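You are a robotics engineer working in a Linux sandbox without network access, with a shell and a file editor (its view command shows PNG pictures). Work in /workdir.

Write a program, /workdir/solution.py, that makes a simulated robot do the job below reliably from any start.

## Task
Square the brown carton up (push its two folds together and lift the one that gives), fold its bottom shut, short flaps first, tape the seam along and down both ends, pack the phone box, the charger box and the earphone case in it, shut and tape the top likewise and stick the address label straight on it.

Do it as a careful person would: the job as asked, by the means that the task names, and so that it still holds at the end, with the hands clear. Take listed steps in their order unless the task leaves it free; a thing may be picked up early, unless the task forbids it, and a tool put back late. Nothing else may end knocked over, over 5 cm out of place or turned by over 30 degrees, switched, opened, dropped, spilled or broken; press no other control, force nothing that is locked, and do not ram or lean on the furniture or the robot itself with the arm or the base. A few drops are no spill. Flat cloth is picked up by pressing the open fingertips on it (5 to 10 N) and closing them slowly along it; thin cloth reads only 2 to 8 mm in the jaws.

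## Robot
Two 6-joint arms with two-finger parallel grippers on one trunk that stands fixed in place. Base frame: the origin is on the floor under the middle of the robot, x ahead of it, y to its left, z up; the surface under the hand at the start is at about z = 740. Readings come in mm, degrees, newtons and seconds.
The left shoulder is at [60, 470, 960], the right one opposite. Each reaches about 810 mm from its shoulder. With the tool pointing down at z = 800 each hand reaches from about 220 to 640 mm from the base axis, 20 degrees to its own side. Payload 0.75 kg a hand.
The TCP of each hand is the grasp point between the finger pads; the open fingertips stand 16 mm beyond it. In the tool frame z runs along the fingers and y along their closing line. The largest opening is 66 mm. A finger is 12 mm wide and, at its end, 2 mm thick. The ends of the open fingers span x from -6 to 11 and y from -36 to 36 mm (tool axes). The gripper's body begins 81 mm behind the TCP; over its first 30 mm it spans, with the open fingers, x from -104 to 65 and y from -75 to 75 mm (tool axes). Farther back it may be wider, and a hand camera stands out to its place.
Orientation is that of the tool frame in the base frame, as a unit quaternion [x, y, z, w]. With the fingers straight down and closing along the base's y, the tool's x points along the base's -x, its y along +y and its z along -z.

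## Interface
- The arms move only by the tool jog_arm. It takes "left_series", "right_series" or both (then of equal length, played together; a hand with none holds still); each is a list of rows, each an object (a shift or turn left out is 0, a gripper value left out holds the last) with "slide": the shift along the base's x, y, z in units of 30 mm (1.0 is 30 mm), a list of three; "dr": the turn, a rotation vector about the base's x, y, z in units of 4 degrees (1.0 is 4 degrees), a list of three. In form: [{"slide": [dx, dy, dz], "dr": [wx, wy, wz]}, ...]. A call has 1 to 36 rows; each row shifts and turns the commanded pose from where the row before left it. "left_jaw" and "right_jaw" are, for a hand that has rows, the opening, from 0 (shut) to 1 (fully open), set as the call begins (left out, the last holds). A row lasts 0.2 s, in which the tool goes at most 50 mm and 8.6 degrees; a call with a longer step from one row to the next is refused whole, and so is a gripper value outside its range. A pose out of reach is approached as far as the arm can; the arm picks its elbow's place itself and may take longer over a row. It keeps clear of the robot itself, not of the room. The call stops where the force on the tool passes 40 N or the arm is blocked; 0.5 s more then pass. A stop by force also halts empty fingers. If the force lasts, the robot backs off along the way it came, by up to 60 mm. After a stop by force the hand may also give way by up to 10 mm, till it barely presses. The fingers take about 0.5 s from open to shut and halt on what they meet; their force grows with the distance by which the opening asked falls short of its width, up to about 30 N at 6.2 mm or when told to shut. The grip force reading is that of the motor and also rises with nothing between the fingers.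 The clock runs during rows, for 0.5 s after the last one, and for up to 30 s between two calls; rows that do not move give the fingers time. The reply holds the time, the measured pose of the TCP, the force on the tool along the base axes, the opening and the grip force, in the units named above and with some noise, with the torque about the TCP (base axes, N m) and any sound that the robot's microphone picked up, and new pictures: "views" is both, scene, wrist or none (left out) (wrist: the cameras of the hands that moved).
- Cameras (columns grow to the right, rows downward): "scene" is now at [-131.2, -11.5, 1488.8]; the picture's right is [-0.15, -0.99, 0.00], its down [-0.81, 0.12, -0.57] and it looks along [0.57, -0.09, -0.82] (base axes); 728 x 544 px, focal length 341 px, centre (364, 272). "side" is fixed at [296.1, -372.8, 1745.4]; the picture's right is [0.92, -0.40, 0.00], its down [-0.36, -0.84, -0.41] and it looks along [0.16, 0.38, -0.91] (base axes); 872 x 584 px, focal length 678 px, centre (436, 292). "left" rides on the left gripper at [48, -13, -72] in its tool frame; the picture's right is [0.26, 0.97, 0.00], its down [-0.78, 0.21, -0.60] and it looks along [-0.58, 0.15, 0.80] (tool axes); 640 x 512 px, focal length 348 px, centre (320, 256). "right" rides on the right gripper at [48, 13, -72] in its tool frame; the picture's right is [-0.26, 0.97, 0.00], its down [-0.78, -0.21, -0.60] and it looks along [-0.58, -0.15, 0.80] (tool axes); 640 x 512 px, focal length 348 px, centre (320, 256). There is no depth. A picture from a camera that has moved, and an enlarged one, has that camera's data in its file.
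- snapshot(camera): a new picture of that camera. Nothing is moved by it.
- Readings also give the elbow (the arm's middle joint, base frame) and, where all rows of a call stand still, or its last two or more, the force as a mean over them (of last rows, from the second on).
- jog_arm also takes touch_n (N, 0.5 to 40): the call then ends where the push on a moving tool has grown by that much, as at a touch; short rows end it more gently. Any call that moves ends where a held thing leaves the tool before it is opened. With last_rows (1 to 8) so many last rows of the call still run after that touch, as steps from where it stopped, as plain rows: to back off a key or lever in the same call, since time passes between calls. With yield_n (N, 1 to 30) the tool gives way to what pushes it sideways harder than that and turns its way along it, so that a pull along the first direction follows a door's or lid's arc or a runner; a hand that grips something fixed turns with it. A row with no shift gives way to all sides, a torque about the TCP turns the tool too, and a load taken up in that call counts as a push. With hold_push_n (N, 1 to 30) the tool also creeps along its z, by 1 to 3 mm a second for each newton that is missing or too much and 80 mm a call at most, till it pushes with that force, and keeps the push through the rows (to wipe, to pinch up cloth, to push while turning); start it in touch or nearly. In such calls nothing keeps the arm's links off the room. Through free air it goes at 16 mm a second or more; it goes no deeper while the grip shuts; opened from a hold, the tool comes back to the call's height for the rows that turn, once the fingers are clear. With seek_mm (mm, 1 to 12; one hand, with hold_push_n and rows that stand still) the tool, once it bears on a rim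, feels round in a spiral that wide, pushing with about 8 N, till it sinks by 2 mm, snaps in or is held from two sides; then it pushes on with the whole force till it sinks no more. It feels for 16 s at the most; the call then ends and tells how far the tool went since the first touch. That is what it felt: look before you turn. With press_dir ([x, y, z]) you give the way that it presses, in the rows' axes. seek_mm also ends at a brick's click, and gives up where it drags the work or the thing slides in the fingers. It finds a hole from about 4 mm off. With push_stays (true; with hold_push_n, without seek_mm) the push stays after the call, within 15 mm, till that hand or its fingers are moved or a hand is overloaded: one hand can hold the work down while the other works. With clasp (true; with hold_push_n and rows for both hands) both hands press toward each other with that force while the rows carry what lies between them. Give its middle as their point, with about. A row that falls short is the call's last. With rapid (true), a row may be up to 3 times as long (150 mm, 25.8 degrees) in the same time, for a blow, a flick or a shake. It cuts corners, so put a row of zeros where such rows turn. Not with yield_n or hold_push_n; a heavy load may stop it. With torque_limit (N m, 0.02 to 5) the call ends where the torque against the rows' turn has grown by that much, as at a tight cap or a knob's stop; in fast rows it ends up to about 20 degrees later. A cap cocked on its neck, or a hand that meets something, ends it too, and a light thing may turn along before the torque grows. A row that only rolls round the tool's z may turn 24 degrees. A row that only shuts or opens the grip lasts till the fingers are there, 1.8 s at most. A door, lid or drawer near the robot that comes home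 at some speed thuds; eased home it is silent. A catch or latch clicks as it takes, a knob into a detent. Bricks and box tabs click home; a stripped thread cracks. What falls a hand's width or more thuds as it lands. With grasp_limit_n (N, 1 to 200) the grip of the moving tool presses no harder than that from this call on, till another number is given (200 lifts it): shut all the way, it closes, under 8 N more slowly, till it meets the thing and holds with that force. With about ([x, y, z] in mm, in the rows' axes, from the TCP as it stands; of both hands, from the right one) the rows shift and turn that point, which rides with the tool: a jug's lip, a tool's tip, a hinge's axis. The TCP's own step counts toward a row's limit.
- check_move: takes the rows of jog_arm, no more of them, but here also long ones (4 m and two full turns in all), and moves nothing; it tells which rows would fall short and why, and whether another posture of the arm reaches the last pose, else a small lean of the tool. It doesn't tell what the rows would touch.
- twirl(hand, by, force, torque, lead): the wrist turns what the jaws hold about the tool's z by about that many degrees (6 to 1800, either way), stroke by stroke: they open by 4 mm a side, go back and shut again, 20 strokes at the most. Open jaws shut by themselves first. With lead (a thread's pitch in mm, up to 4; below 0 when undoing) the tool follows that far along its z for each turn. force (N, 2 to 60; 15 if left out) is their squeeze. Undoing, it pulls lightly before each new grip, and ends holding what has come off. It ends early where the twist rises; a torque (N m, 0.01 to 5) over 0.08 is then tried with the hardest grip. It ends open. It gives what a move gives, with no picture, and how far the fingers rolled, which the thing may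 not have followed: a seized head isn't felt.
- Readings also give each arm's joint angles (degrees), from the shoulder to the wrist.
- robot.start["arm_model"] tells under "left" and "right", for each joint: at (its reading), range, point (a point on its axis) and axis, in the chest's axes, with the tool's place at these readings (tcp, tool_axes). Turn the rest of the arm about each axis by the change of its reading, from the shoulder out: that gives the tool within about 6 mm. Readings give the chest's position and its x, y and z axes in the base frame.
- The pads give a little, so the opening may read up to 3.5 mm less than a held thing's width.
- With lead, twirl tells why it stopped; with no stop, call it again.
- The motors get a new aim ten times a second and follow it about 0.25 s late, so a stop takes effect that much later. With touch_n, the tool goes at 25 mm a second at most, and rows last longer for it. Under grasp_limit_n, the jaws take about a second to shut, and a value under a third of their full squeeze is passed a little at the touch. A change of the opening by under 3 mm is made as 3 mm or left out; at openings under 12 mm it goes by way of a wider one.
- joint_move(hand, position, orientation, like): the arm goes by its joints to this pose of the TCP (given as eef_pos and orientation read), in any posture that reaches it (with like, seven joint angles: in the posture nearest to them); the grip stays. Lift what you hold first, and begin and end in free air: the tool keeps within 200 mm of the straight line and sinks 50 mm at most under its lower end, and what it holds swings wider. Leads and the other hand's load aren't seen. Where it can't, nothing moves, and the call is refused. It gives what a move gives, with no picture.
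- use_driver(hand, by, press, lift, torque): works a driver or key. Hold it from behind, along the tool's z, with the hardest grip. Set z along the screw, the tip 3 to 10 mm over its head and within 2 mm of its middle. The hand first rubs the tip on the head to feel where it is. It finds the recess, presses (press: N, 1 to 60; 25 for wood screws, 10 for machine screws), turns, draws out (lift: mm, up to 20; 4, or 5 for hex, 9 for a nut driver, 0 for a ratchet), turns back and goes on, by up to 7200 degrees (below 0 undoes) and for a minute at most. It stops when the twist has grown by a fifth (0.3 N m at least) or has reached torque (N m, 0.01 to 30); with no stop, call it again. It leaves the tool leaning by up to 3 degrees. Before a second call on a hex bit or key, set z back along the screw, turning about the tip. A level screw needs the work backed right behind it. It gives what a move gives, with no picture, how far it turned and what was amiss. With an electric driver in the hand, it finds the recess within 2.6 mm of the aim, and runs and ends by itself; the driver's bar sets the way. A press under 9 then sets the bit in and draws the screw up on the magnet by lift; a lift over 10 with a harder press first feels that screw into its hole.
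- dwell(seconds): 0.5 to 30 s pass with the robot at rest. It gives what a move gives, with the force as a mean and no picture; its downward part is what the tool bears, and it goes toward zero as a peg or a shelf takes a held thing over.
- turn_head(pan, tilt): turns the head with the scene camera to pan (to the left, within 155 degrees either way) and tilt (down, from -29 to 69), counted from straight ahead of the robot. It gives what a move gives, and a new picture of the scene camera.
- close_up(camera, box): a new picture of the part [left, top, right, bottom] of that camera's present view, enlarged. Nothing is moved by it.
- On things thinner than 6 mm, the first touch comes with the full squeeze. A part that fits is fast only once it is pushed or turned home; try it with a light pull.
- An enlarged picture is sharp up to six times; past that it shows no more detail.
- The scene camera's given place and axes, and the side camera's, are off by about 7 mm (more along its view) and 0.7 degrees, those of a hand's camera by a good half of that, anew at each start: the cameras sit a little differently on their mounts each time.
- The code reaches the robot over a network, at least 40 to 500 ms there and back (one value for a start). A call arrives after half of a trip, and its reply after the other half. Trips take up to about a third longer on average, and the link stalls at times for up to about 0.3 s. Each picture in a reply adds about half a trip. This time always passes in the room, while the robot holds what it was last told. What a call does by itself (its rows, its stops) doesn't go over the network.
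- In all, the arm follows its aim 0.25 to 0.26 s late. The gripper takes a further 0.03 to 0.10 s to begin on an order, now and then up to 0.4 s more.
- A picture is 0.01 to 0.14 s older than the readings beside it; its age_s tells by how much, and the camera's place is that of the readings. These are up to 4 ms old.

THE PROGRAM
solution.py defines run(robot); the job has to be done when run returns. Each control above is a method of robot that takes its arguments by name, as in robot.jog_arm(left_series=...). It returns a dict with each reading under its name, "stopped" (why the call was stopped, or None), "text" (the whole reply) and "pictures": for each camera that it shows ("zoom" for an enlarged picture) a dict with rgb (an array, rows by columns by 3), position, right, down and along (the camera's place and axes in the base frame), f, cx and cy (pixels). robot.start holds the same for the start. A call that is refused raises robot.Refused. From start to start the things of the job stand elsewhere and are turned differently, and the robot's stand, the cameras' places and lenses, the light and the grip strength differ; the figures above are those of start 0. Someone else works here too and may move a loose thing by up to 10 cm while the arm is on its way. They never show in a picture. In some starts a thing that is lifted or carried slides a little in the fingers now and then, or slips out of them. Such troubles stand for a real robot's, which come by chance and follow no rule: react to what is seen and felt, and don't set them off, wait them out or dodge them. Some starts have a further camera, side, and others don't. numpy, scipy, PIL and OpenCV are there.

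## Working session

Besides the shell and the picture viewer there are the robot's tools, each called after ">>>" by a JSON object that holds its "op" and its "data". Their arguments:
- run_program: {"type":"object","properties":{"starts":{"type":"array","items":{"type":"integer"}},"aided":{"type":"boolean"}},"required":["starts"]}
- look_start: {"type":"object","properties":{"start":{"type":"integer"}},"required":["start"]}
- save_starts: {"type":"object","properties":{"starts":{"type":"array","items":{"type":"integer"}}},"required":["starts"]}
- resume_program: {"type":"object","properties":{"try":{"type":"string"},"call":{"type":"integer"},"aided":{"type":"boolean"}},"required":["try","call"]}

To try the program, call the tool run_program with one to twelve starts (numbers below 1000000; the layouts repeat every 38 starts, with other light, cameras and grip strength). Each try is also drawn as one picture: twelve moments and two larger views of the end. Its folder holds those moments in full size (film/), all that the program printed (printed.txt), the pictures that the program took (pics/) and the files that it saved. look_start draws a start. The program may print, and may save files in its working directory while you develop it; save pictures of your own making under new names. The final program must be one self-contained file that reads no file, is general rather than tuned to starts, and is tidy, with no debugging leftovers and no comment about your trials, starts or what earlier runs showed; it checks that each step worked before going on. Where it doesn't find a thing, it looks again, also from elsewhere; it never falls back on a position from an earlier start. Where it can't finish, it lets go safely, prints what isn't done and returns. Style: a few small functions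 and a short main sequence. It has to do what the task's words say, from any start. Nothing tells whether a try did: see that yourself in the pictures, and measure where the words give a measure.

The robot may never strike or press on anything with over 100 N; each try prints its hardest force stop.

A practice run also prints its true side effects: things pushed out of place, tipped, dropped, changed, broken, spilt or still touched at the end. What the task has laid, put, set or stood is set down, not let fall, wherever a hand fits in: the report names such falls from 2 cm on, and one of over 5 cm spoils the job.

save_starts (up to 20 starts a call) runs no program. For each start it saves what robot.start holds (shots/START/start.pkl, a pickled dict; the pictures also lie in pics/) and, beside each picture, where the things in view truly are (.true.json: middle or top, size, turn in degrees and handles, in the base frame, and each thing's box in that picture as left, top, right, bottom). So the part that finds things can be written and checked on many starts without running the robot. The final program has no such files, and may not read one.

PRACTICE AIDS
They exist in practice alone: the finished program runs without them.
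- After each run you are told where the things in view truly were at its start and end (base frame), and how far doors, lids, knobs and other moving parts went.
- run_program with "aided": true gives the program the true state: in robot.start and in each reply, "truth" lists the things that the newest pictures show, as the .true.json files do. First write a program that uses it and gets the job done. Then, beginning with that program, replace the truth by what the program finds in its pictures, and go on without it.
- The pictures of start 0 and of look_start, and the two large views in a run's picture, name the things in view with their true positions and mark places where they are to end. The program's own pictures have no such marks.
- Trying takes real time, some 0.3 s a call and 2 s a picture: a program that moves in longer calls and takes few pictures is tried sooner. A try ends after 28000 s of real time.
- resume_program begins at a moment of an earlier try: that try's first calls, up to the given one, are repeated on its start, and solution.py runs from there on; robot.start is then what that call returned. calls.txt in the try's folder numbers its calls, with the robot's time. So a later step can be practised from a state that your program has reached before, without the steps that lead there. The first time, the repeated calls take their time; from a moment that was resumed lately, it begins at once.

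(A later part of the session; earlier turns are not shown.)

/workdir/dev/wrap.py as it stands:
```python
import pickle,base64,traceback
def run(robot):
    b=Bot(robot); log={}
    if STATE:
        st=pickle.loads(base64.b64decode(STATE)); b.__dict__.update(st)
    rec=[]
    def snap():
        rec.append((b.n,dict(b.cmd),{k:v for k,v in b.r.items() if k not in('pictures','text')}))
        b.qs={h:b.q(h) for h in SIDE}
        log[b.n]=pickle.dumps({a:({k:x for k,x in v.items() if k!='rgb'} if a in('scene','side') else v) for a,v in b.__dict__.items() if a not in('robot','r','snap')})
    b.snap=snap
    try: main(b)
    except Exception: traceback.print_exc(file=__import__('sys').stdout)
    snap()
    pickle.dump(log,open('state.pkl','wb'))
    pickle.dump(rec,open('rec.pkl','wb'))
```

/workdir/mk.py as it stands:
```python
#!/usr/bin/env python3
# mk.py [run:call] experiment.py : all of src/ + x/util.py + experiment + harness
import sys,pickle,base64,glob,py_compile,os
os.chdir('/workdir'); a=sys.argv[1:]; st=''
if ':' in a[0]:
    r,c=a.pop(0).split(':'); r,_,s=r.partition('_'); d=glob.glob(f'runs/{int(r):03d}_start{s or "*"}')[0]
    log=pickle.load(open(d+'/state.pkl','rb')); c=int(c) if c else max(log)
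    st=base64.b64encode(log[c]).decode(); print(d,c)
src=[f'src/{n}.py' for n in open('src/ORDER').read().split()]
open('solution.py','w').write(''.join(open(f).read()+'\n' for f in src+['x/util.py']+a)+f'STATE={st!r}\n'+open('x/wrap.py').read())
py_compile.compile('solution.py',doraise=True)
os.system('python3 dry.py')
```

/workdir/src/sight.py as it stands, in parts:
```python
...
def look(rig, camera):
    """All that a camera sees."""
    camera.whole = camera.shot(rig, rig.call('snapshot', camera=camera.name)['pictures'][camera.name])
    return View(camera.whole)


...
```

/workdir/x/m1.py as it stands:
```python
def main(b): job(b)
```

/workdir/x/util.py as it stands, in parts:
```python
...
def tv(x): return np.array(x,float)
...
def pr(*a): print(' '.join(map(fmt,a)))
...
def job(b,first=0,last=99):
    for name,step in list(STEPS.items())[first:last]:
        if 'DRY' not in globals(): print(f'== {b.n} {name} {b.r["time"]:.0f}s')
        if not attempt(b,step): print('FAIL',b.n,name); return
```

```bash
cd /workdir && cat > x/r.py <<'EOF'
@hook
def _drag(old,b,paths,press):
    def see(t):
        if 'DRY' not in globals():
            look(b,b.head); g=b.T['charger box']; pr(t,tv(g['centre']),g['yaw'],g['tilt'],[p[0].p for p in paths.values()],[p[-1].p for p in paths.values()])
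    see('before'); old(b,paths,press); see('after')
def main(b):
    if 'DRY' in globals(): return
    job(b,6,8)
EOF
./mk.py 136_17:387 x/r.py
```

```text
dry 25 ok 387
runs/136_start17 387
```

>>> {"op": "resume_program", "data": {"try": "136_start17", "call": 387, "aided": true}}

```text
start 17: the program ran to its end; ended at 1210 s after 114 calls; force stops 0; side effects: none; picture: runs/138_start17/film.png
truly, at the start (base frame, mm): phone box middle [331.0, 81.0, 757.0], turned -64.0 degrees; brown carton inside top [325.0, -179.0, 818.0], turned -97.0 degrees; charger box middle [450.0, 104.0, 757.0], turned -49.0 degrees; earphone case middle [599.0, 138.0, 752.0], turned 57.0 degrees; address label middle [556.0, 3.0, 815.0], turned -100.0 degrees; brown carton left wall middle [371.0, -149.0, 748.0], turned to 2.0 degrees (shut 90.0, open 0.0); brown carton left top flap middle [453.0, -159.0, 748.0], turned to 0.0 degrees (shut 90.0, open 0.0); brown carton left bottom flap middle [289.0, -139.0, 748.0], turned to 0.0 degrees (shut 90.0, open 0.0); brown carton front top flap middle [452.0, -194.0, 742.0], turned to 0.0 degrees (shut 90.0, open 0.0); brown carton front bottom flap middle [281.0, -173.0, 742.0], turned to 0.0 degrees (shut 90.0, open 0.0); brown carton back wall middle [348.0, -333.0, 751.0], turned to 178.0 degrees (shut 90.0, open 0.0); brown carton back top flap middle [434.0, -343.0, 751.0], turned to 0.0 degrees (shut 90.0, open 0.0); brown carton back bottom flap middle [263.0, -322.0, 751.0], turned to 0.0 degrees (shut 90.0, open 0.0); dust brush middle [418.0, 902.0, 790.0], turned -90.0 degrees; bench supply middle [595.0, 720.0, 810.0], turned -90.0 degrees; label feeder middle [582.0, -2.0, 777.0], turned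 -100.0 degrees
truly, at the end (base frame, mm): brown carton middle [316.0, -145.0, 790.0], turned 138.0 degrees; phone box middle [414.0, -75.0, 764.0], turned 133.0 degrees; brown carton inside top [368.0, -88.0, 748.0], turned 138.0 degrees; charger box middle [356.0, -125.0, 763.0], turned -137.0 degrees; earphone case middle [387.0, -65.0, 793.0], turned 48.0 degrees; address label middle [556.0, 3.0, 815.0], turned -100.0 degrees; yellow banana plug middle [303.0, 434.0, 746.0], turned 0.0 degrees; yellow banana plug middle [347.0, 434.0, 746.0], turned 0.0 degrees; white usb plug middle [408.0, 432.0, 744.0], turned 0.0 degrees; white usb plug middle [452.0, 431.0, 744.0], turned 0.0 degrees; yellow test lead middle [325.0, 287.0, 743.0]; blue tape gun middle [506.0, -614.0, 769.0], turned -4.0 degrees; brown carton front top flap middle [303.0, -159.0, 871.0], turned to -30.9 degrees (shut 90.0, open 0.0); bench meter middle [600.0, 550.0, 790.0], turned -90.0 degrees; white test lead middle [430.0, 289.0, 742.0]
truly, parts that move: brown carton left wall turns from 90 (shut) to 0 (open) degrees: 2 at the start, 2 to 87.5 on the way, 87.4 at the end; brown carton left top flap turns from 90 (shut) to 0 (open) degrees: 0 at the start, 0 to 0 on the way, 0 at the end; brown carton left bottom flap turns from 90 (shut) to 0 (open) degrees: 0 at the start, 0 to 90 on the way, 89.9 at the end; brown carton front top flap turns from 90 (shut) to 0 (open) degrees: 0 at the start, -60.7 to 0 on the way, -30.9 at the end; brown carton front bottom flap turns from 90 (shut) to 0 (open) degrees: 0 at the start, 0 to 90.2 on the way, 90.2 at the end; brown carton back wall turns from 90 (shut) to 0 (open) degrees: 178 at the start, 92.5 to 178 on the way, 92.6 at the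 end; brown carton back top flap turns from 90 (shut) to 0 (open) degrees: 0 at the start, -59.3 to 0 on the way, -29.7 at the end; brown carton back bottom flap turns from 90 (shut) to 0 (open) degrees: 0 at the start, 0 to 90.3 on the way, 90.2 at the end
== 387 pack the charger box 991s
  394 drawn [0 -30 0 -29] th 88 [374 -198] 137 r [-1 0 0] 9
398 box [373 -198] 137 2 [0 -31 -1 -29] 45 e [0 1] 0 th 88 [0 0 -1 0]
before [485 47 757] -54 0 [[489 43 774]] [[482 82 774]]
after [476 82 757] -54 0 [[489 43 774]] [[482 82 774]]
412 confirm char l True [0 1 0] 50
416 confirm char l True [-1 1 0] 43
  442 drawn [0 -31 0 -29] th 88 [370 -86] 138 r [-2 0 -1] 6
  449 drawn [0 -31 0 -29] th 87 [373 -86] 138 l [0 0 0] 12 r [1 2 -1] 4
  450 bent [0 -61 0 -59] th 87 [373 -85] 138 l [1 0 -2] 10 r [0 3 -2] 4
455 box [371 -85] 137 2 [0 -31 -1 -31] 44 e [-1 1] 0 th 87 [0 0 -1 -1]
457 confirm char l True [1 1 0] 52
461 confirm char l True [1 1 0] 45
468 box [371 -85] 137 2 [0 -31 -1 -31] 46 e [-1 1] 0 th 87 [0 0 -1 -2]
  472 0 charg [-18 -11 878] tilt 4 box [-1 0] [0 -31 0 -30] lag [1 0 0] 49
  473 in charg [-22 -38 777] tilt 16 box [-2 -1] [0 -31 0 -30] lag [2 3 -8] 49
  475 out charg [-20 -35 763] tilt 4 box [-1 -4] [0 -31 0 -30] lag [0 1 2] 58
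477 box [369 -88] 138 2 [0 -31 -1 -31] 44 e [0 1] 0 th 87 [0 0 -1 -2]
  478 inside charger box scene 211
== 478 pack the earphone case 1163s
480 confirm earp l True [0 -1 -2] 48
483 confirm earp l True [2 -1 -2] 41
493 box [369 -88] 138 2 [0 -31 0 -31] 44 e [0 1] 0 th 87 [0 0 0 -1]
  495 0 earph [-11 9 865] tilt 5 box [-1 -1] [0 -31 0 -30] lag [-1 1 0] 45
  496 in earph [-3 29 798] tilt 13 box [-1 -1] [0 -31 0 -30] lag [2 3 -9] 45
  498 out earph [-3 30 793] tilt 0 box [-1 -1] [0 -31 0 -30] lag [0 -2 -1] 54
500 box [369 -88] 138 2 [0 -31 0 -31] 44 e [0 1] 0 th 87 [0 0 0 -1]
  501 inside earphone case scene 194
```

```bash
cd /workdir && ./mk.py x/m1.py && rm -rf src_138 && cp -r src src_138
```

```text
dry 25 ok 401 (l views_of 41/95/15)
```

>>> {"op": "run_program", "data": {"starts": [18,20,21,23,24,25,26,27], "aided": true}}

```text
start 18: the program ran to its end; ended at 1528 s after 641 calls; force stops 0; side effects: none; picture: runs/139_start18/film.png
truly, at the start (base frame, mm): brown carton middle [430.0, -90.0, 742.0], turned -114.0 degrees; phone box middle [358.0, 149.0, 757.0], turned -73.0 degrees; brown carton inside top [391.0, -73.0, 818.0], turned -114.0 degrees; charger box middle [477.0, 194.0, 757.0], turned 89.0 degrees; earphone case middle [486.0, 112.0, 752.0], turned 58.0 degrees; address label middle [625.0, 133.0, 815.0], turned -60.0 degrees; white test lead middle [430.0, 389.0, 742.0]; yellow test lead middle [325.0, 386.0, 743.0]; brown carton front bottom flap middle [351.0, -56.0, 742.0], turned to 0.0 degrees (shut 90.0, open 0.0); brown carton left bottom flap middle [369.0, -25.0, 748.0], turned to 0.0 degrees (shut 90.0, open 0.0); brown carton back bottom flap middle [291.0, -193.0, 751.0], turned to 0.0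 degrees (shut 90.0, open 0.0); label feeder middle [647.0, 146.0, 777.0], turned -60.0 degrees; brown carton left wall middle [444.0, -58.0, 748.0], turned to 2.0 degrees (shut 90.0, open 0.0); brown carton back wall middle [370.0, -228.0, 751.0], turned to 178.0 degrees (shut 90.0, open 0.0); white usb plug middle [408.0, 531.0, 744.0], turned 0.0 degrees; white usb plug middle [452.0, 531.0, 744.0], turned 0.0 degrees
truly, at the end (base frame, mm): brown carton middle [326.0, -155.0, 790.0], turned 138.0 degrees; phone box middle [422.0, -86.0, 764.0], turned -44.0 degrees; brown carton inside top [378.0, -98.0, 748.0], turned 138.0 degrees; charger box middle [361.0, -138.0, 763.0], turned 48.0 degrees; earphone case middle [397.0, -76.0, 793.0], turned 47.0 degrees; address label middle [349.0, -117.0, 840.0], turned -133.0 degrees; yellow banana plug middle [303.0, 533.0, 746.0], turned 0.0 degrees; yellow banana plug middle [347.0, 533.0, 746.0], turned 0.0 degrees; white usb plug middle [408.0, 531.0, 744.0], turned 0.0 degrees; blue tape gun middle [450.0, -519.0, 769.0], turned 5.0 degrees; yellow test lead middle [325.0, 386.0, 743.0]; white usb plug middle [452.0, 531.0, 744.0], turned 0.0 degrees; white test lead middle [430.0, 389.0, 742.0]
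truly, parts that move: brown carton front bottom flap turns from 90 (shut) to 0 (open) degrees: 0 at the start, -5.3 to 90.4 on the way, 90 at the end; brown carton left bottom flap turns from 90 (shut) to 0 (open) degrees: 0 at the start, 0 to 150.5 on the way, 89.7 at the end; brown carton back bottom flap turns from 90 (shut) to 0 (open) degrees: 0 at the start, -31.5 to 90.5 on the way, 90 at the end; brown carton left wall turns from 90 (shut) to 0 (open) degrees: 2 at the start, 2 to 135 on the way, 87.4 at the end; brown carton back wall turns from 90 (shut) to 0 (open) degrees: 178 at the start, 45 to 178 on the way, 92.6 at the end; brown carton back top flap turns from 90 (shut) to 0 (open) degrees: 0 at the start, -59.9 to 90.4 on the way, 90.2 at the end; brown carton right bottom flap turns from 90 (shut) to 0 (open) degrees: -0 at the start, -0 to 156.5 on the way, 89.7 at the end; brown carton left top flap turns from 90 (shut) to 0 (open) degrees: 0 at the start, -0.4 to 132.9 on the way, 89.9 at the end
640 box [371 -101] 137 2 [85 89 94 84] 42 e [-3 0] -1 th 87 [-10 -2 4 -6]
label [-7 0 0]

start 20: the program ran to its end; ended at 1497 s after 688 calls; force stops 0; side effects: none; picture: runs/139_start20/film.png
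truly, at the start (base frame, mm): brown carton middle [465.0, -99.0, 742.0], turned -91.0 degrees; phone box middle [372.0, 145.0, 757.0], turned -94.0 degrees; brown carton inside top [423.0, -98.0, 818.0], turned -91.0 degrees; charger box middle [516.0, 136.0, 757.0], turned -115.0 degrees; earphone case middle [520.0, 56.0, 752.0], turned -98.0 degrees; address label middle [635.0, 80.0, 815.0], turned -90.0 degrees; brown carton back bottom flap middle [375.0, -247.0, 751.0], turned to 0.0 degrees (shut 90.0, open 0.0); brown carton back wall middle [461.0, -249.0, 751.0], turned to 178.0 degrees (shut 90.0, open 0.0); brown carton front bottom flap middle [378.0, -97.0, 742.0], turned to 0.0 degrees (shut 90.0, open 0.0); brown carton left bottom flap middle [383.0, -62.0, 748.0], turned to 0.0 degrees (shut 90.0, open 0.0); brown carton left wall middle [466.0, -64.0, 748.0], turned to 2.0 degrees (shut 90.0, open 0.0); brown carton back top flap middle [547.0, -251.0, 751.0], turned to 0.0 degrees (shut 90.0, open 0.0); yellow test lead middle [375.0, 336.0, 743.0]; brown carton front top flap middle [551.0, -101.0, 742.0], turned to 0.0 degrees (shut 90.0, open 0.0); white test lead middle [480.0, 339.0, 742.0]; brown carton left top flap middle [548.0, -66.0, 748.0], turned to 0.0 degrees (shut 90.0, open 0.0)
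truly, at the end (base frame, mm): brown carton middle [326.0, -166.0, 790.0], turned 137.0 degrees; phone box middle [423.0, -97.0, 764.0], turned 134.0 degrees; brown carton inside top [378.0, -109.0, 748.0], turned 137.0 degrees; charger box middle [358.0, -145.0, 763.0], turned -133.0 degrees; earphone case middle [399.0, -90.0, 793.0], turned -40.0 degrees; address label middle [353.0, -124.0, 840.0], turned -133.0 degrees; yellow banana plug middle [353.0, 483.0, 746.0], turned 0.0 degrees; yellow banana plug middle [397.0, 483.0, 746.0], turned 0.0 degrees; white usb plug middle [458.0, 481.0, 744.0], turned 0.0 degrees; yellow test lead middle [375.0, 336.0, 743.0]; white usb plug middle [502.0, 481.0, 744.0], turned 0.0 degrees; blue tape gun middle [529.0, -538.0, 769.0], turned 7.0 degrees; white test lead middle [480.0, 339.0, 742.0]
truly, parts that move: brown carton back bottom flap turns from 90 (shut) to 0 (open) degrees: 0 at the start, -20.3 to 90.5 on the way, 90 at the end; brown carton back wall turns from 90 (shut) to 0 (open) degrees: 178 at the start, 45 to 178 on the way, 92.5 at the end; brown carton front bottom flap turns from 90 (shut) to 0 (open) degrees: 0 at the start, -6.3 to 90.4 on the way, 90 at the end; brown carton left bottom flap turns from 90 (shut) to 0 (open) degrees: 0 at the start, -0.9 to 150.3 on the way, 89.7 at the end; brown carton left wall turns from 90 (shut) to 0 (open) degrees: 2 at the start, 2 to 135 on the way, 87.5 at the end; brown carton back top flap turns from 90 (shut) to 0 (open) degrees: 0 at the start, -60.8 to 90.5 on the way, 90.3 at the end; brown carton front top flap turns from 90 (shut) to 0 (open) degrees: 0 at the start, -61.7 to 90.4 on the way, 90.3 at the end; brown carton left top flap turns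 from 90 (shut) to 0 (open) degrees: 0 at the start, -1.6 to 133 on the way, 90 at the end
687 box [374 -106] 137 2 [77 87 85 84] 30 e [1 0] 0 th 88 [-18 -3 -5 -6]
label [-4 3 0]

start 21: the program ran to its end; ended at 1819 s after 696 calls; force stops 0; side effects: none; picture: runs/139_start21/film.png
truly, at the start (base frame, mm): brown carton middle [423.0, -97.0, 742.0], turned -73.0 degrees; phone box middle [320.0, 119.0, 757.0], turned -92.0 degrees; brown carton inside top [383.0, -109.0, 818.0], turned -73.0 degrees; charger box middle [418.0, 133.0, 757.0], turned -36.0 degrees; earphone case middle [635.0, -77.0, 752.0], turned 155.0 degrees; address label middle [608.0, 164.0, 815.0], turned -89.0 degrees; brown carton left bottom flap middle [334.0, -88.0, 748.0], turned to 0.0 degrees (shut 90.0, open 0.0); brown carton front bottom flap middle [341.0, -123.0, 742.0], turned to 0.0 degrees (shut 90.0, open 0.0); brown carton left wall middle [413.0, -63.0, 748.0], turned to 2.0 degrees (shut 90.0, open 0.0); brown carton back bottom flap middle [385.0, -266.0, 751.0], turned to 0.0 degrees (shut 90.0, open 0.0); brown carton back wall middle [467.0, -240.0, 751.0], turned to 178.0 degrees (shut 90.0, open 0.0); brown carton left top flap middle [491.0, -39.0, 748.0], turned to 0.0 degrees (shut 90.0, open 0.0); yellow test lead middle [325.0, 386.0, 743.0]; brown carton front top flap middle [506.0, -71.0, 742.0], turned to 0.0 degrees (shut 90.0, open 0.0); white test lead middle [430.0, 389.0, 742.0]; brown carton back top flap middle [550.0, -215.0, 751.0], turned to 0.0 degrees (shut 90.0, open 0.0)
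truly, at the end (base frame, mm): brown carton middle [324.0, -161.0, 790.0], turned 139.0 degrees; phone box middle [422.0, -93.0, 764.0], turned -43.0 degrees; brown carton inside top [375.0, -104.0, 748.0], turned 139.0 degrees; charger box middle [359.0, -142.0, 763.0], turned 49.0 degrees; earphone case middle [395.0, -84.0, 793.0], turned -131.0 degrees; address label middle [350.0, -121.0, 840.0], turned -132.0 degrees; yellow banana plug middle [303.0, 533.0, 746.0], turned 0.0 degrees; yellow banana plug middle [347.0, 533.0, 746.0], turned 0.0 degrees; white usb plug middle [408.0, 531.0, 744.0], turned 0.0 degrees; yellow test lead middle [325.0, 386.0, 743.0]; white usb plug middle [452.0, 531.0, 744.0], turned 0.0 degrees; white test lead middle [430.0, 389.0, 742.0]; blue tape gun middle [513.0, -448.0, 769.0], turned 2.0 degrees
truly, parts that move: brown carton left bottom flap turns from 90 (shut) to 0 (open) degrees: 0 at the start, -1 to 150.7 on the way, 89.7 at the end; brown carton front bottom flap turns from 90 (shut) to 0 (open) degrees: 0 at the start, -6.9 to 90.4 on the way, 90 at the end; brown carton left wall turns from 90 (shut) to 0 (open) degrees: 2 at the start, 2 to 135 on the way, 87.4 at the end; brown carton back bottom flap turns from 90 (shut) to 0 (open) degrees: 0 at the start, -20.4 to 90.5 on the way, 90 at the end; brown carton back wall turns from 90 (shut) to 0 (open) degrees: 178 at the start, 45 to 178 on the way, 92.6 at the end; brown carton left top flap turns from 90 (shut) to 0 (open) degrees: 0 at the start, -1.7 to 133 on the way, 90 at the end; brown carton front top flap turns from 90 (shut) to 0 (open) degrees: 0 at the start, -61.1 to 90.4 on the way, 90.2 at the end; brown carton back top flap turns from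 90 (shut) to 0 (open) degrees: 0 at the start, -60.1 to 90.5 on the way, 90.3 at the end
695 box [374 -107] 138 3 [79 89 82 88] 34 e [-2 -2] -1 th 87 [-16 -1 -8 -3]
label [-4 1 0]

start 23: the program ran to its end; ended at 1718 s after 663 calls; force stops 0; side effects: none; picture: runs/139_start23/film.png
truly, at the start (base frame, mm): brown carton middle [445.0, -123.0, 742.0], turned -102.0 degrees; phone box middle [318.0, 188.0, 757.0], turned -82.0 degrees; brown carton inside top [403.0, -115.0, 818.0], turned -102.0 degrees; charger box middle [427.0, 219.0, 757.0], turned -160.0 degrees; earphone case middle [611.0, 219.0, 752.0], turned -71.0 degrees; address label middle [522.0, 107.0, 815.0], turned -100.0 degrees; brown carton left bottom flap middle [371.0, -72.0, 748.0], turned to 0.0 degrees (shut 90.0, open 0.0); brown carton front bottom flap middle [360.0, -106.0, 742.0], turned to 0.0 degrees (shut 90.0, open 0.0); brown carton back bottom flap middle [329.0, -252.0, 751.0], turned to 0.0 degrees (shut 90.0, open 0.0); brown carton left wall middle [452.0, -89.0, 748.0], turned to 2.0 degrees (shut 90.0, open 0.0); brown carton back wall middle [413.0, -270.0, 751.0], turned to 178.0 degrees (shut 90.0, open 0.0); brown carton left top flap middle [533.0, -106.0, 748.0], turned to 0.0 degrees (shut 90.0, open 0.0); brown carton front top flap middle [529.0, -141.0, 742.0], turned to 0.0 degrees (shut 90.0, open 0.0); label feeder middle [547.0, 102.0, 777.0], turned -100.0 degrees; brown carton back top flap middle [498.0, -288.0, 751.0], turned to 0.0 degrees (shut 90.0, open 0.0); yellow test lead middle [325.0, 386.0, 743.0]
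truly, at the end (base frame, mm): brown carton middle [321.0, -168.0, 790.0], turned 135.0 degrees; phone box middle [424.0, -105.0, 764.0], turned -48.0 degrees; brown carton inside top [375.0, -114.0, 748.0], turned 135.0 degrees; charger box middle [359.0, -154.0, 763.0], turned -138.0 degrees; earphone case middle [394.0, -91.0, 793.0], turned -44.0 degrees; address label middle [354.0, -130.0, 840.0], turned -135.0 degrees; yellow banana plug middle [303.0, 533.0, 746.0], turned 0.0 degrees; yellow banana plug middle [347.0, 533.0, 746.0], turned 0.0 degrees; white usb plug middle [408.0, 531.0, 744.0], turned 0.0 degrees; yellow test lead middle [325.0, 386.0, 743.0]; white usb plug middle [452.0, 531.0, 744.0], turned 0.0 degrees; blue tape gun middle [440.0, -479.0, 769.0], turned -1.0 degrees; white test lead middle [430.0, 389.0, 742.0]; bench meter middle [600.0, 650.0, 790.0], turned -90.0 degrees
truly, parts that move: brown carton left bottom flap turns from 90 (shut) to 0 (open) degrees: 0 at the start, -0.8 to 150.2 on the way, 89.7 at the end; brown carton front bottom flap turns from 90 (shut) to 0 (open) degrees: 0 at the start, -5.7 to 90.4 on the way, 90 at the end; brown carton back bottom flap turns from 90 (shut) to 0 (open) degrees: 0 at the start, -20.9 to 90.5 on the way, 90 at the end; brown carton left wall turns from 90 (shut) to 0 (open) degrees: 2 at the start, 2 to 135 on the way, 87.6 at the end; brown carton back wall turns from 90 (shut) to 0 (open) degrees: 178 at the start, 45 to 178 on the way, 92.4 at the end; brown carton left top flap turns from 90 (shut) to 0 (open) degrees: 0 at the start, -1.6 to 133 on the way, 90 at the end; brown carton front top flap turns from 90 (shut) to 0 (open) degrees: 0 at the start, -61 to 90.4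 on the way, 90.3 at the end; brown carton back top flap turns from 90 (shut) to 0 (open) degrees: 0 at the start, -60 to 90.5 on the way, 90.3 at the end
662 box [377 -106] 137 2 [84 89 92 90] 41 e [9 1] 2 th 88 [-11 -1 2 0]
label [1 1 0]

start 24: the program ran to its end; ended at 1466 s after 624 calls; force stops 0; side effects: none; picture: runs/139_start24/film.png
truly, at the start (base frame, mm): phone box middle [345.0, 115.0, 757.0], turned -62.0 degrees; brown carton inside top [437.0, -93.0, 818.0], turned -111.0 degrees; charger box middle [489.0, 249.0, 757.0], turned -88.0 degrees; earphone case middle [462.0, 75.0, 752.0], turned -79.0 degrees; address label middle [562.0, 104.0, 815.0], turned -94.0 degrees; brown carton back bottom flap middle [343.0, -217.0, 751.0], turned to 0.0 degrees (shut 90.0, open 0.0); brown carton back wall middle [424.0, -248.0, 751.0], turned to 178.0 degrees (shut 90.0, open 0.0); brown carton front bottom flap middle [396.0, -77.0, 742.0], turned to 0.0 degrees (shut 90.0, open 0.0); brown carton left bottom flap middle [412.0, -46.0, 748.0], turned to 0.0 degrees (shut 90.0, open 0.0); brown carton left wall middle [489.0, -75.0, 748.0], turned to 2.0 degrees (shut 90.0, open 0.0); brown carton back top flap middle [505.0, -278.0, 751.0], turned to 0.0 degrees (shut 90.0, open 0.0); brown carton front top flap middle [558.0, -138.0, 742.0], turned to 0.0 degrees (shut 90.0, open 0.0); brown carton left top flap middle [566.0, -103.0, 748.0], turned to 0.0 degrees (shut 90.0, open 0.0); label feeder middle [588.0, 102.0, 777.0], turned -94.0 degrees; yellow test lead middle [325.0, 386.0, 743.0]; white test lead middle [430.0, 389.0, 742.0]
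truly, at the end (base frame, mm): brown carton middle [323.0, -163.0, 790.0], turned 137.0 degrees; phone box middle [422.0, -97.0, 764.0], turned 132.0 degrees; charger box middle [360.0, -146.0, 763.0], turned -134.0 degrees; earphone case middle [397.0, -85.0, 793.0], turned 147.0 degrees; address label middle [350.0, -119.0, 840.0], turned -133.0 degrees; yellow banana plug middle [303.0, 533.0, 746.0], turned 0.0 degrees; yellow banana plug middle [347.0, 533.0, 746.0], turned 0.0 degrees; white usb plug middle [408.0, 531.0, 744.0], turned 0.0 degrees; yellow test lead middle [325.0, 386.0, 743.0]; white usb plug middle [452.0, 531.0, 744.0], turned 0.0 degrees; blue tape gun middle [474.0, -485.0, 769.0], turned 7.0 degrees; white test lead middle [430.0, 389.0, 742.0]; bench meter middle [600.0, 650.0, 790.0], turned -90.0 degrees
truly, parts that move: brown carton back bottom flap turns from 90 (shut) to 0 (open) degrees: 0 at the start, -20.9 to 90.3 on the way, 90 at the end; brown carton back wall turns from 90 (shut) to 0 (open) degrees: 178 at the start, 45 to 178 on the way, 92.6 at the end; brown carton front bottom flap turns from 90 (shut) to 0 (open) degrees: 0 at the start, -7.1 to 90.4 on the way, 90 at the end; brown carton left bottom flap turns from 90 (shut) to 0 (open) degrees: 0 at the start, -0.9 to 150.6 on the way, 89.7 at the end; brown carton left wall turns from 90 (shut) to 0 (open) degrees: 2 at the start, 2 to 135 on the way, 87.4 at the end; brown carton back top flap turns from 90 (shut) to 0 (open) degrees: 0 at the start, -59.6 to 90.5 on the way, 90.2 at the end; brown carton front top flap turns from 90 (shut) to 0 (open) degrees: 0 at the start, -60.5 to 90.4 on the way, 90.3 at the end; brown carton left top flap turns from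 90 (shut) to 0 (open) degrees: 0 at the start, -2.5 to 133 on the way, 90 at the end
623 box [372 -104] 137 3 [80 89 93 89] 35 e [-1 1] 0 th 87 [-15 -1 3 -1]
label [-3 6 -1]

start 25: the program ran to its end; ended at 1718 s after 669 calls; force stops 0; side effects: none; picture: runs/139_start25/film.png
truly, at the start (base frame, mm): brown carton middle [430.0, -145.0, 742.0], turned -90.0 degrees; phone box middle [320.0, 80.0, 757.0], turned -88.0 degrees; brown carton inside top [388.0, -145.0, 818.0], turned -90.0 degrees; charger box middle [396.0, 152.0, 757.0], turned 4.0 degrees; earphone case middle [604.0, -40.0, 752.0], turned -114.0 degrees; address label middle [585.0, 80.0, 815.0], turned -90.0 degrees; brown carton back wall middle [430.0, -295.0, 751.0], turned to 178.0 degrees (shut 90.0, open 0.0); brown carton back top flap middle [516.0, -295.0, 751.0], turned to 0.0 degrees (shut 90.0, open 0.0); brown carton back bottom flap middle [344.0, -295.0, 751.0], turned to 0.0 degrees (shut 90.0, open 0.0); brown carton front top flap middle [516.0, -145.0, 742.0], turned to 0.0 degrees (shut 90.0, open 0.0); brown carton left wall middle [430.0, -110.0, 748.0], turned to 2.0 degrees (shut 90.0, open 0.0); brown carton left top flap middle [512.0, -110.0, 748.0], turned to 0.0 degrees (shut 90.0, open 0.0); brown carton front bottom flap middle [344.0, -145.0, 742.0], turned to 0.0 degrees (shut 90.0, open 0.0); brown carton left bottom flap middle [348.0, -110.0, 748.0], turned to 0.0 degrees (shut 90.0, open 0.0); blue tape gun middle [464.0, -543.0, 769.0], turned 5.0 degrees; yellow test lead middle [325.0, 336.0, 743.0]
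truly, at the end (base frame, mm): brown carton middle [327.0, -160.0, 790.0], turned 138.0 degrees; phone box middle [423.0, -89.0, 764.0], turned 135.0 degrees; brown carton inside top [378.0, -103.0, 748.0], turned 138.0 degrees; charger box middle [364.0, -142.0, 763.0], turned 47.0 degrees; earphone case middle [397.0, -82.0, 793.0], turned -47.0 degrees; address label middle [356.0, -118.0, 840.0], turned -132.0 degrees; yellow banana plug middle [303.0, 483.0, 746.0], turned 0.0 degrees; yellow banana plug middle [347.0, 483.0, 746.0], turned 0.0 degrees; white usb plug middle [408.0, 481.0, 744.0], turned 0.0 degrees; blue tape gun middle [475.0, -543.0, 769.0], turned 7.0 degrees; white usb plug middle [452.0, 481.0, 744.0], turned 0.0 degrees; yellow test lead middle [325.0, 336.0, 743.0]; white test lead middle [430.0, 339.0, 742.0]; bench meter middle [600.0, 600.0, 790.0], turned -90.0 degrees
truly, parts that move: brown carton back wall turns from 90 (shut) to 0 (open) degrees: 178 at the start, 45 to 178 on the way, 92.6 at the end; brown carton back top flap turns from 90 (shut) to 0 (open) degrees: 0 at the start, -60.3 to 90.5 on the way, 90.3 at the end; brown carton back bottom flap turns from 90 (shut) to 0 (open) degrees: 0 at the start, -19.8 to 90.5 on the way, 90 at the end; brown carton front top flap turns from 90 (shut) to 0 (open) degrees: 0 at the start, -60.6 to 90.4 on the way, 90.3 at the end; brown carton left wall turns from 90 (shut) to 0 (open) degrees: 2 at the start, 2 to 135 on the way, 87.4 at the end; brown carton left top flap turns from 90 (shut) to 0 (open) degrees: 0 at the start, -2.4 to 133 on the way, 90 at the end; brown carton front bottom flap turns from 90 (shut) to 0 (open) degrees: 0 at the start, -4.1 to 90.4 on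 the way, 90 at the end; brown carton left bottom flap turns from 90 (shut) to 0 (open) degrees: 0 at the start, -0.4 to 151.1 on the way, 89.7 at the end
668 box [373 -103] 138 3 [84 87 103 88] 34 e [1 -1] 0 th 87 [-11 -3 13 -3]
label [1 3 0]

start 26: the program ran to its end; ended at 1530 s after 673 calls; force stops 0; side effects: none; picture: runs/139_start26/film.png
truly, at the start (base frame, mm): phone box middle [431.0, 181.0, 757.0], turned 171.0 degrees; brown carton inside top [494.0, -158.0, 818.0], turned -92.0 degrees; charger box middle [591.0, 196.0, 757.0], turned 13.0 degrees; earphone case middle [507.0, 46.0, 752.0], turned 131.0 degrees; address label middle [635.0, 80.0, 815.0], turned -90.0 degrees; brown carton left bottom flap middle [454.0, -121.0, 748.0], turned to 0.0 degrees (shut 90.0, open 0.0); brown carton front bottom flap middle [449.0, -156.0, 742.0], turned to 0.0 degrees (shut 90.0, open 0.0); brown carton left wall middle [537.0, -124.0, 748.0], turned to 2.0 degrees (shut 90.0, open 0.0); brown carton back bottom flap middle [444.0, -306.0, 751.0], turned to 0.0 degrees (shut 90.0, open 0.0); brown carton back wall middle [530.0, -309.0, 751.0], turned to 178.0 degrees (shut 90.0, open 0.0); brown carton left top flap middle [619.0, -127.0, 748.0], turned to 0.0 degrees (shut 90.0, open 0.0); brown carton front top flap middle [622.0, -162.0, 742.0], turned to 0.0 degrees (shut 90.0, open 0.0); yellow test lead middle [375.0, 336.0, 743.0]; brown carton back top flap middle [617.0, -312.0, 751.0], turned to 0.0 degrees (shut 90.0, open 0.0); white test lead middle [480.0, 339.0, 742.0]; label feeder middle [661.0, 80.0, 777.0], turned -90.0 degrees
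truly, at the end (base frame, mm): brown carton middle [319.0, -157.0, 790.0], turned 137.0 degrees; phone box middle [420.0, -95.0, 764.0], turned 133.0 degrees; brown carton inside top [372.0, -101.0, 748.0], turned 137.0 degrees; charger box middle [358.0, -144.0, 763.0], turned 43.0 degrees; earphone case middle [398.0, -82.0, 792.0], turned 137.0 degrees; address label middle [353.0, -125.0, 840.0], turned -135.0 degrees; yellow banana plug middle [353.0, 483.0, 746.0], turned 0.0 degrees; yellow banana plug middle [397.0, 483.0, 746.0], turned 0.0 degrees; white usb plug middle [458.0, 481.0, 744.0], turned 0.0 degrees; yellow test lead middle [375.0, 336.0, 743.0]; white usb plug middle [502.0, 481.0, 744.0], turned 0.0 degrees; blue tape gun middle [528.0, -542.0, 769.0], turned 8.0 degrees; white test lead middle [480.0, 339.0, 742.0]
truly, parts that move: brown carton left bottom flap turns from 90 (shut) to 0 (open) degrees: 0 at the start, 0 to 151.7 on the way, 89.7 at the end; brown carton front bottom flap turns from 90 (shut) to 0 (open) degrees: 0 at the start, -3.8 to 90.4 on the way, 90 at the end; brown carton left wall turns from 90 (shut) to 0 (open) degrees: 2 at the start, 2 to 135 on the way, 87.4 at the end; brown carton back bottom flap turns from 90 (shut) to 0 (open) degrees: 0 at the start, -19.1 to 90.5 on the way, 90 at the end; brown carton back wall turns from 90 (shut) to 0 (open) degrees: 178 at the start, 45 to 178 on the way, 92.6 at the end; brown carton left top flap turns from 90 (shut) to 0 (open) degrees: 0 at the start, 0 to 121.9 on the way, 89.9 at the end; brown carton front top flap turns from 90 (shut) to 0 (open) degrees: 0 at the start, -60.5 to 90.4 on the way, 90.2 at the end; brown carton back top flap turns from 90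 (shut) to 0 (open) degrees: 0 at the start, -58.1 to 90.4 on the way, 90.2 at the end
672 box [366 -99] 136 2 [86 87 90 89] 40 e [2 5] -1 th 87 [-9 -4 0 -1]
label [3 -6 -2]

start 27: the program ran to its end; ended at 1916 s after 771 calls; force stops 0; side effects: none; picture: runs/139_start27/film.png
truly, at the start (base frame, mm): brown carton middle [420.0, -95.0, 742.0], turned -94.0 degrees; phone box middle [290.0, 133.0, 757.0], turned -88.0 degrees; brown carton inside top [378.0, -92.0, 818.0], turned -94.0 degrees; charger box middle [406.0, 201.0, 757.0], turned -83.0 degrees; earphone case middle [425.0, 100.0, 752.0], turned 153.0 degrees; address label middle [523.0, 217.0, 815.0], turned -94.0 degrees; brown carton left bottom flap middle [340.0, -54.0, 748.0], turned to 0.0 degrees (shut 90.0, open 0.0); brown carton front bottom flap middle [334.0, -89.0, 742.0], turned to 0.0 degrees (shut 90.0, open 0.0); brown carton left wall middle [422.0, -60.0, 748.0], turned to 2.0 degrees (shut 90.0, open 0.0); brown carton back bottom flap middle [324.0, -238.0, 751.0], turned to 0.0 degrees (shut 90.0, open 0.0); brown carton back wall middle [410.0, -244.0, 751.0], turned to 178.0 degrees (shut 90.0, open 0.0); brown carton left top flap middle [505.0, -65.0, 748.0], turned to 0.0 degrees (shut 90.0, open 0.0); brown carton front top flap middle [506.0, -101.0, 742.0], turned to 0.0 degrees (shut 90.0, open 0.0); brown carton back top flap middle [496.0, -250.0, 751.0], turned to 0.0 degrees (shut 90.0, open 0.0); blue tape gun middle [461.0, -437.0, 769.0], turned 21.0 degrees; label feeder middle [549.0, 215.0, 777.0], turned -94.0 degrees
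truly, at the end (base frame, mm): brown carton middle [318.0, -162.0, 790.0], turned 137.0 degrees; phone box middle [419.0, -97.0, 764.0], turned 132.0 degrees; brown carton inside top [370.0, -106.0, 748.0], turned 137.0 degrees; charger box middle [354.0, -142.0, 763.0], turned -134.0 degrees; earphone case middle [393.0, -90.0, 793.0], turned -44.0 degrees; address label middle [344.0, -129.0, 840.0], turned -134.0 degrees; yellow banana plug middle [303.0, 533.0, 746.0], turned 0.0 degrees; yellow banana plug middle [347.0, 533.0, 746.0], turned 0.0 degrees; white usb plug middle [408.0, 531.0, 744.0], turned 0.0 degrees; yellow test lead middle [325.0, 386.0, 743.0]; white usb plug middle [452.0, 531.0, 744.0], turned 0.0 degrees; white test lead middle [430.0, 389.0, 742.0]; blue tape gun middle [469.0, -432.0, 769.0], turned 24.0 degrees
truly, parts that move: brown carton left bottom flap turns from 90 (shut) to 0 (open) degrees: 0 at the start, 0 to 150.2 on the way, 89.7 at the end; brown carton front bottom flap turns from 90 (shut) to 0 (open) degrees: 0 at the start, -7.3 to 90.4 on the way, 90 at the end; brown carton left wall turns from 90 (shut) to 0 (open) degrees: 2 at the start, 2 to 135 on the way, 87.6 at the end; brown carton back bottom flap turns from 90 (shut) to 0 (open) degrees: 0 at the start, -19.4 to 90.5 on the way, 90 at the end; brown carton back wall turns from 90 (shut) to 0 (open) degrees: 178 at the start, 45 to 178 on the way, 92.4 at the end; brown carton left top flap turns from 90 (shut) to 0 (open) degrees: 0 at the start, 0 to 132.9 on the way, 90 at the end; brown carton front top flap turns from 90 (shut) to 0 (open) degrees: 0 at the start, -61.4 to 90.4 on the way, 90.3 at the end; brown carton back top flap turns from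 90 (shut) to 0 (open) degrees: 0 at the start, -59.6 to 90.5 on the way, 90.3 at the end
770 box [368 -100] 137 2 [86 83 101 86] 47 e [0 1] 0 th 88 [-9 -7 11 -4]
label [-4 -5 -1]
```

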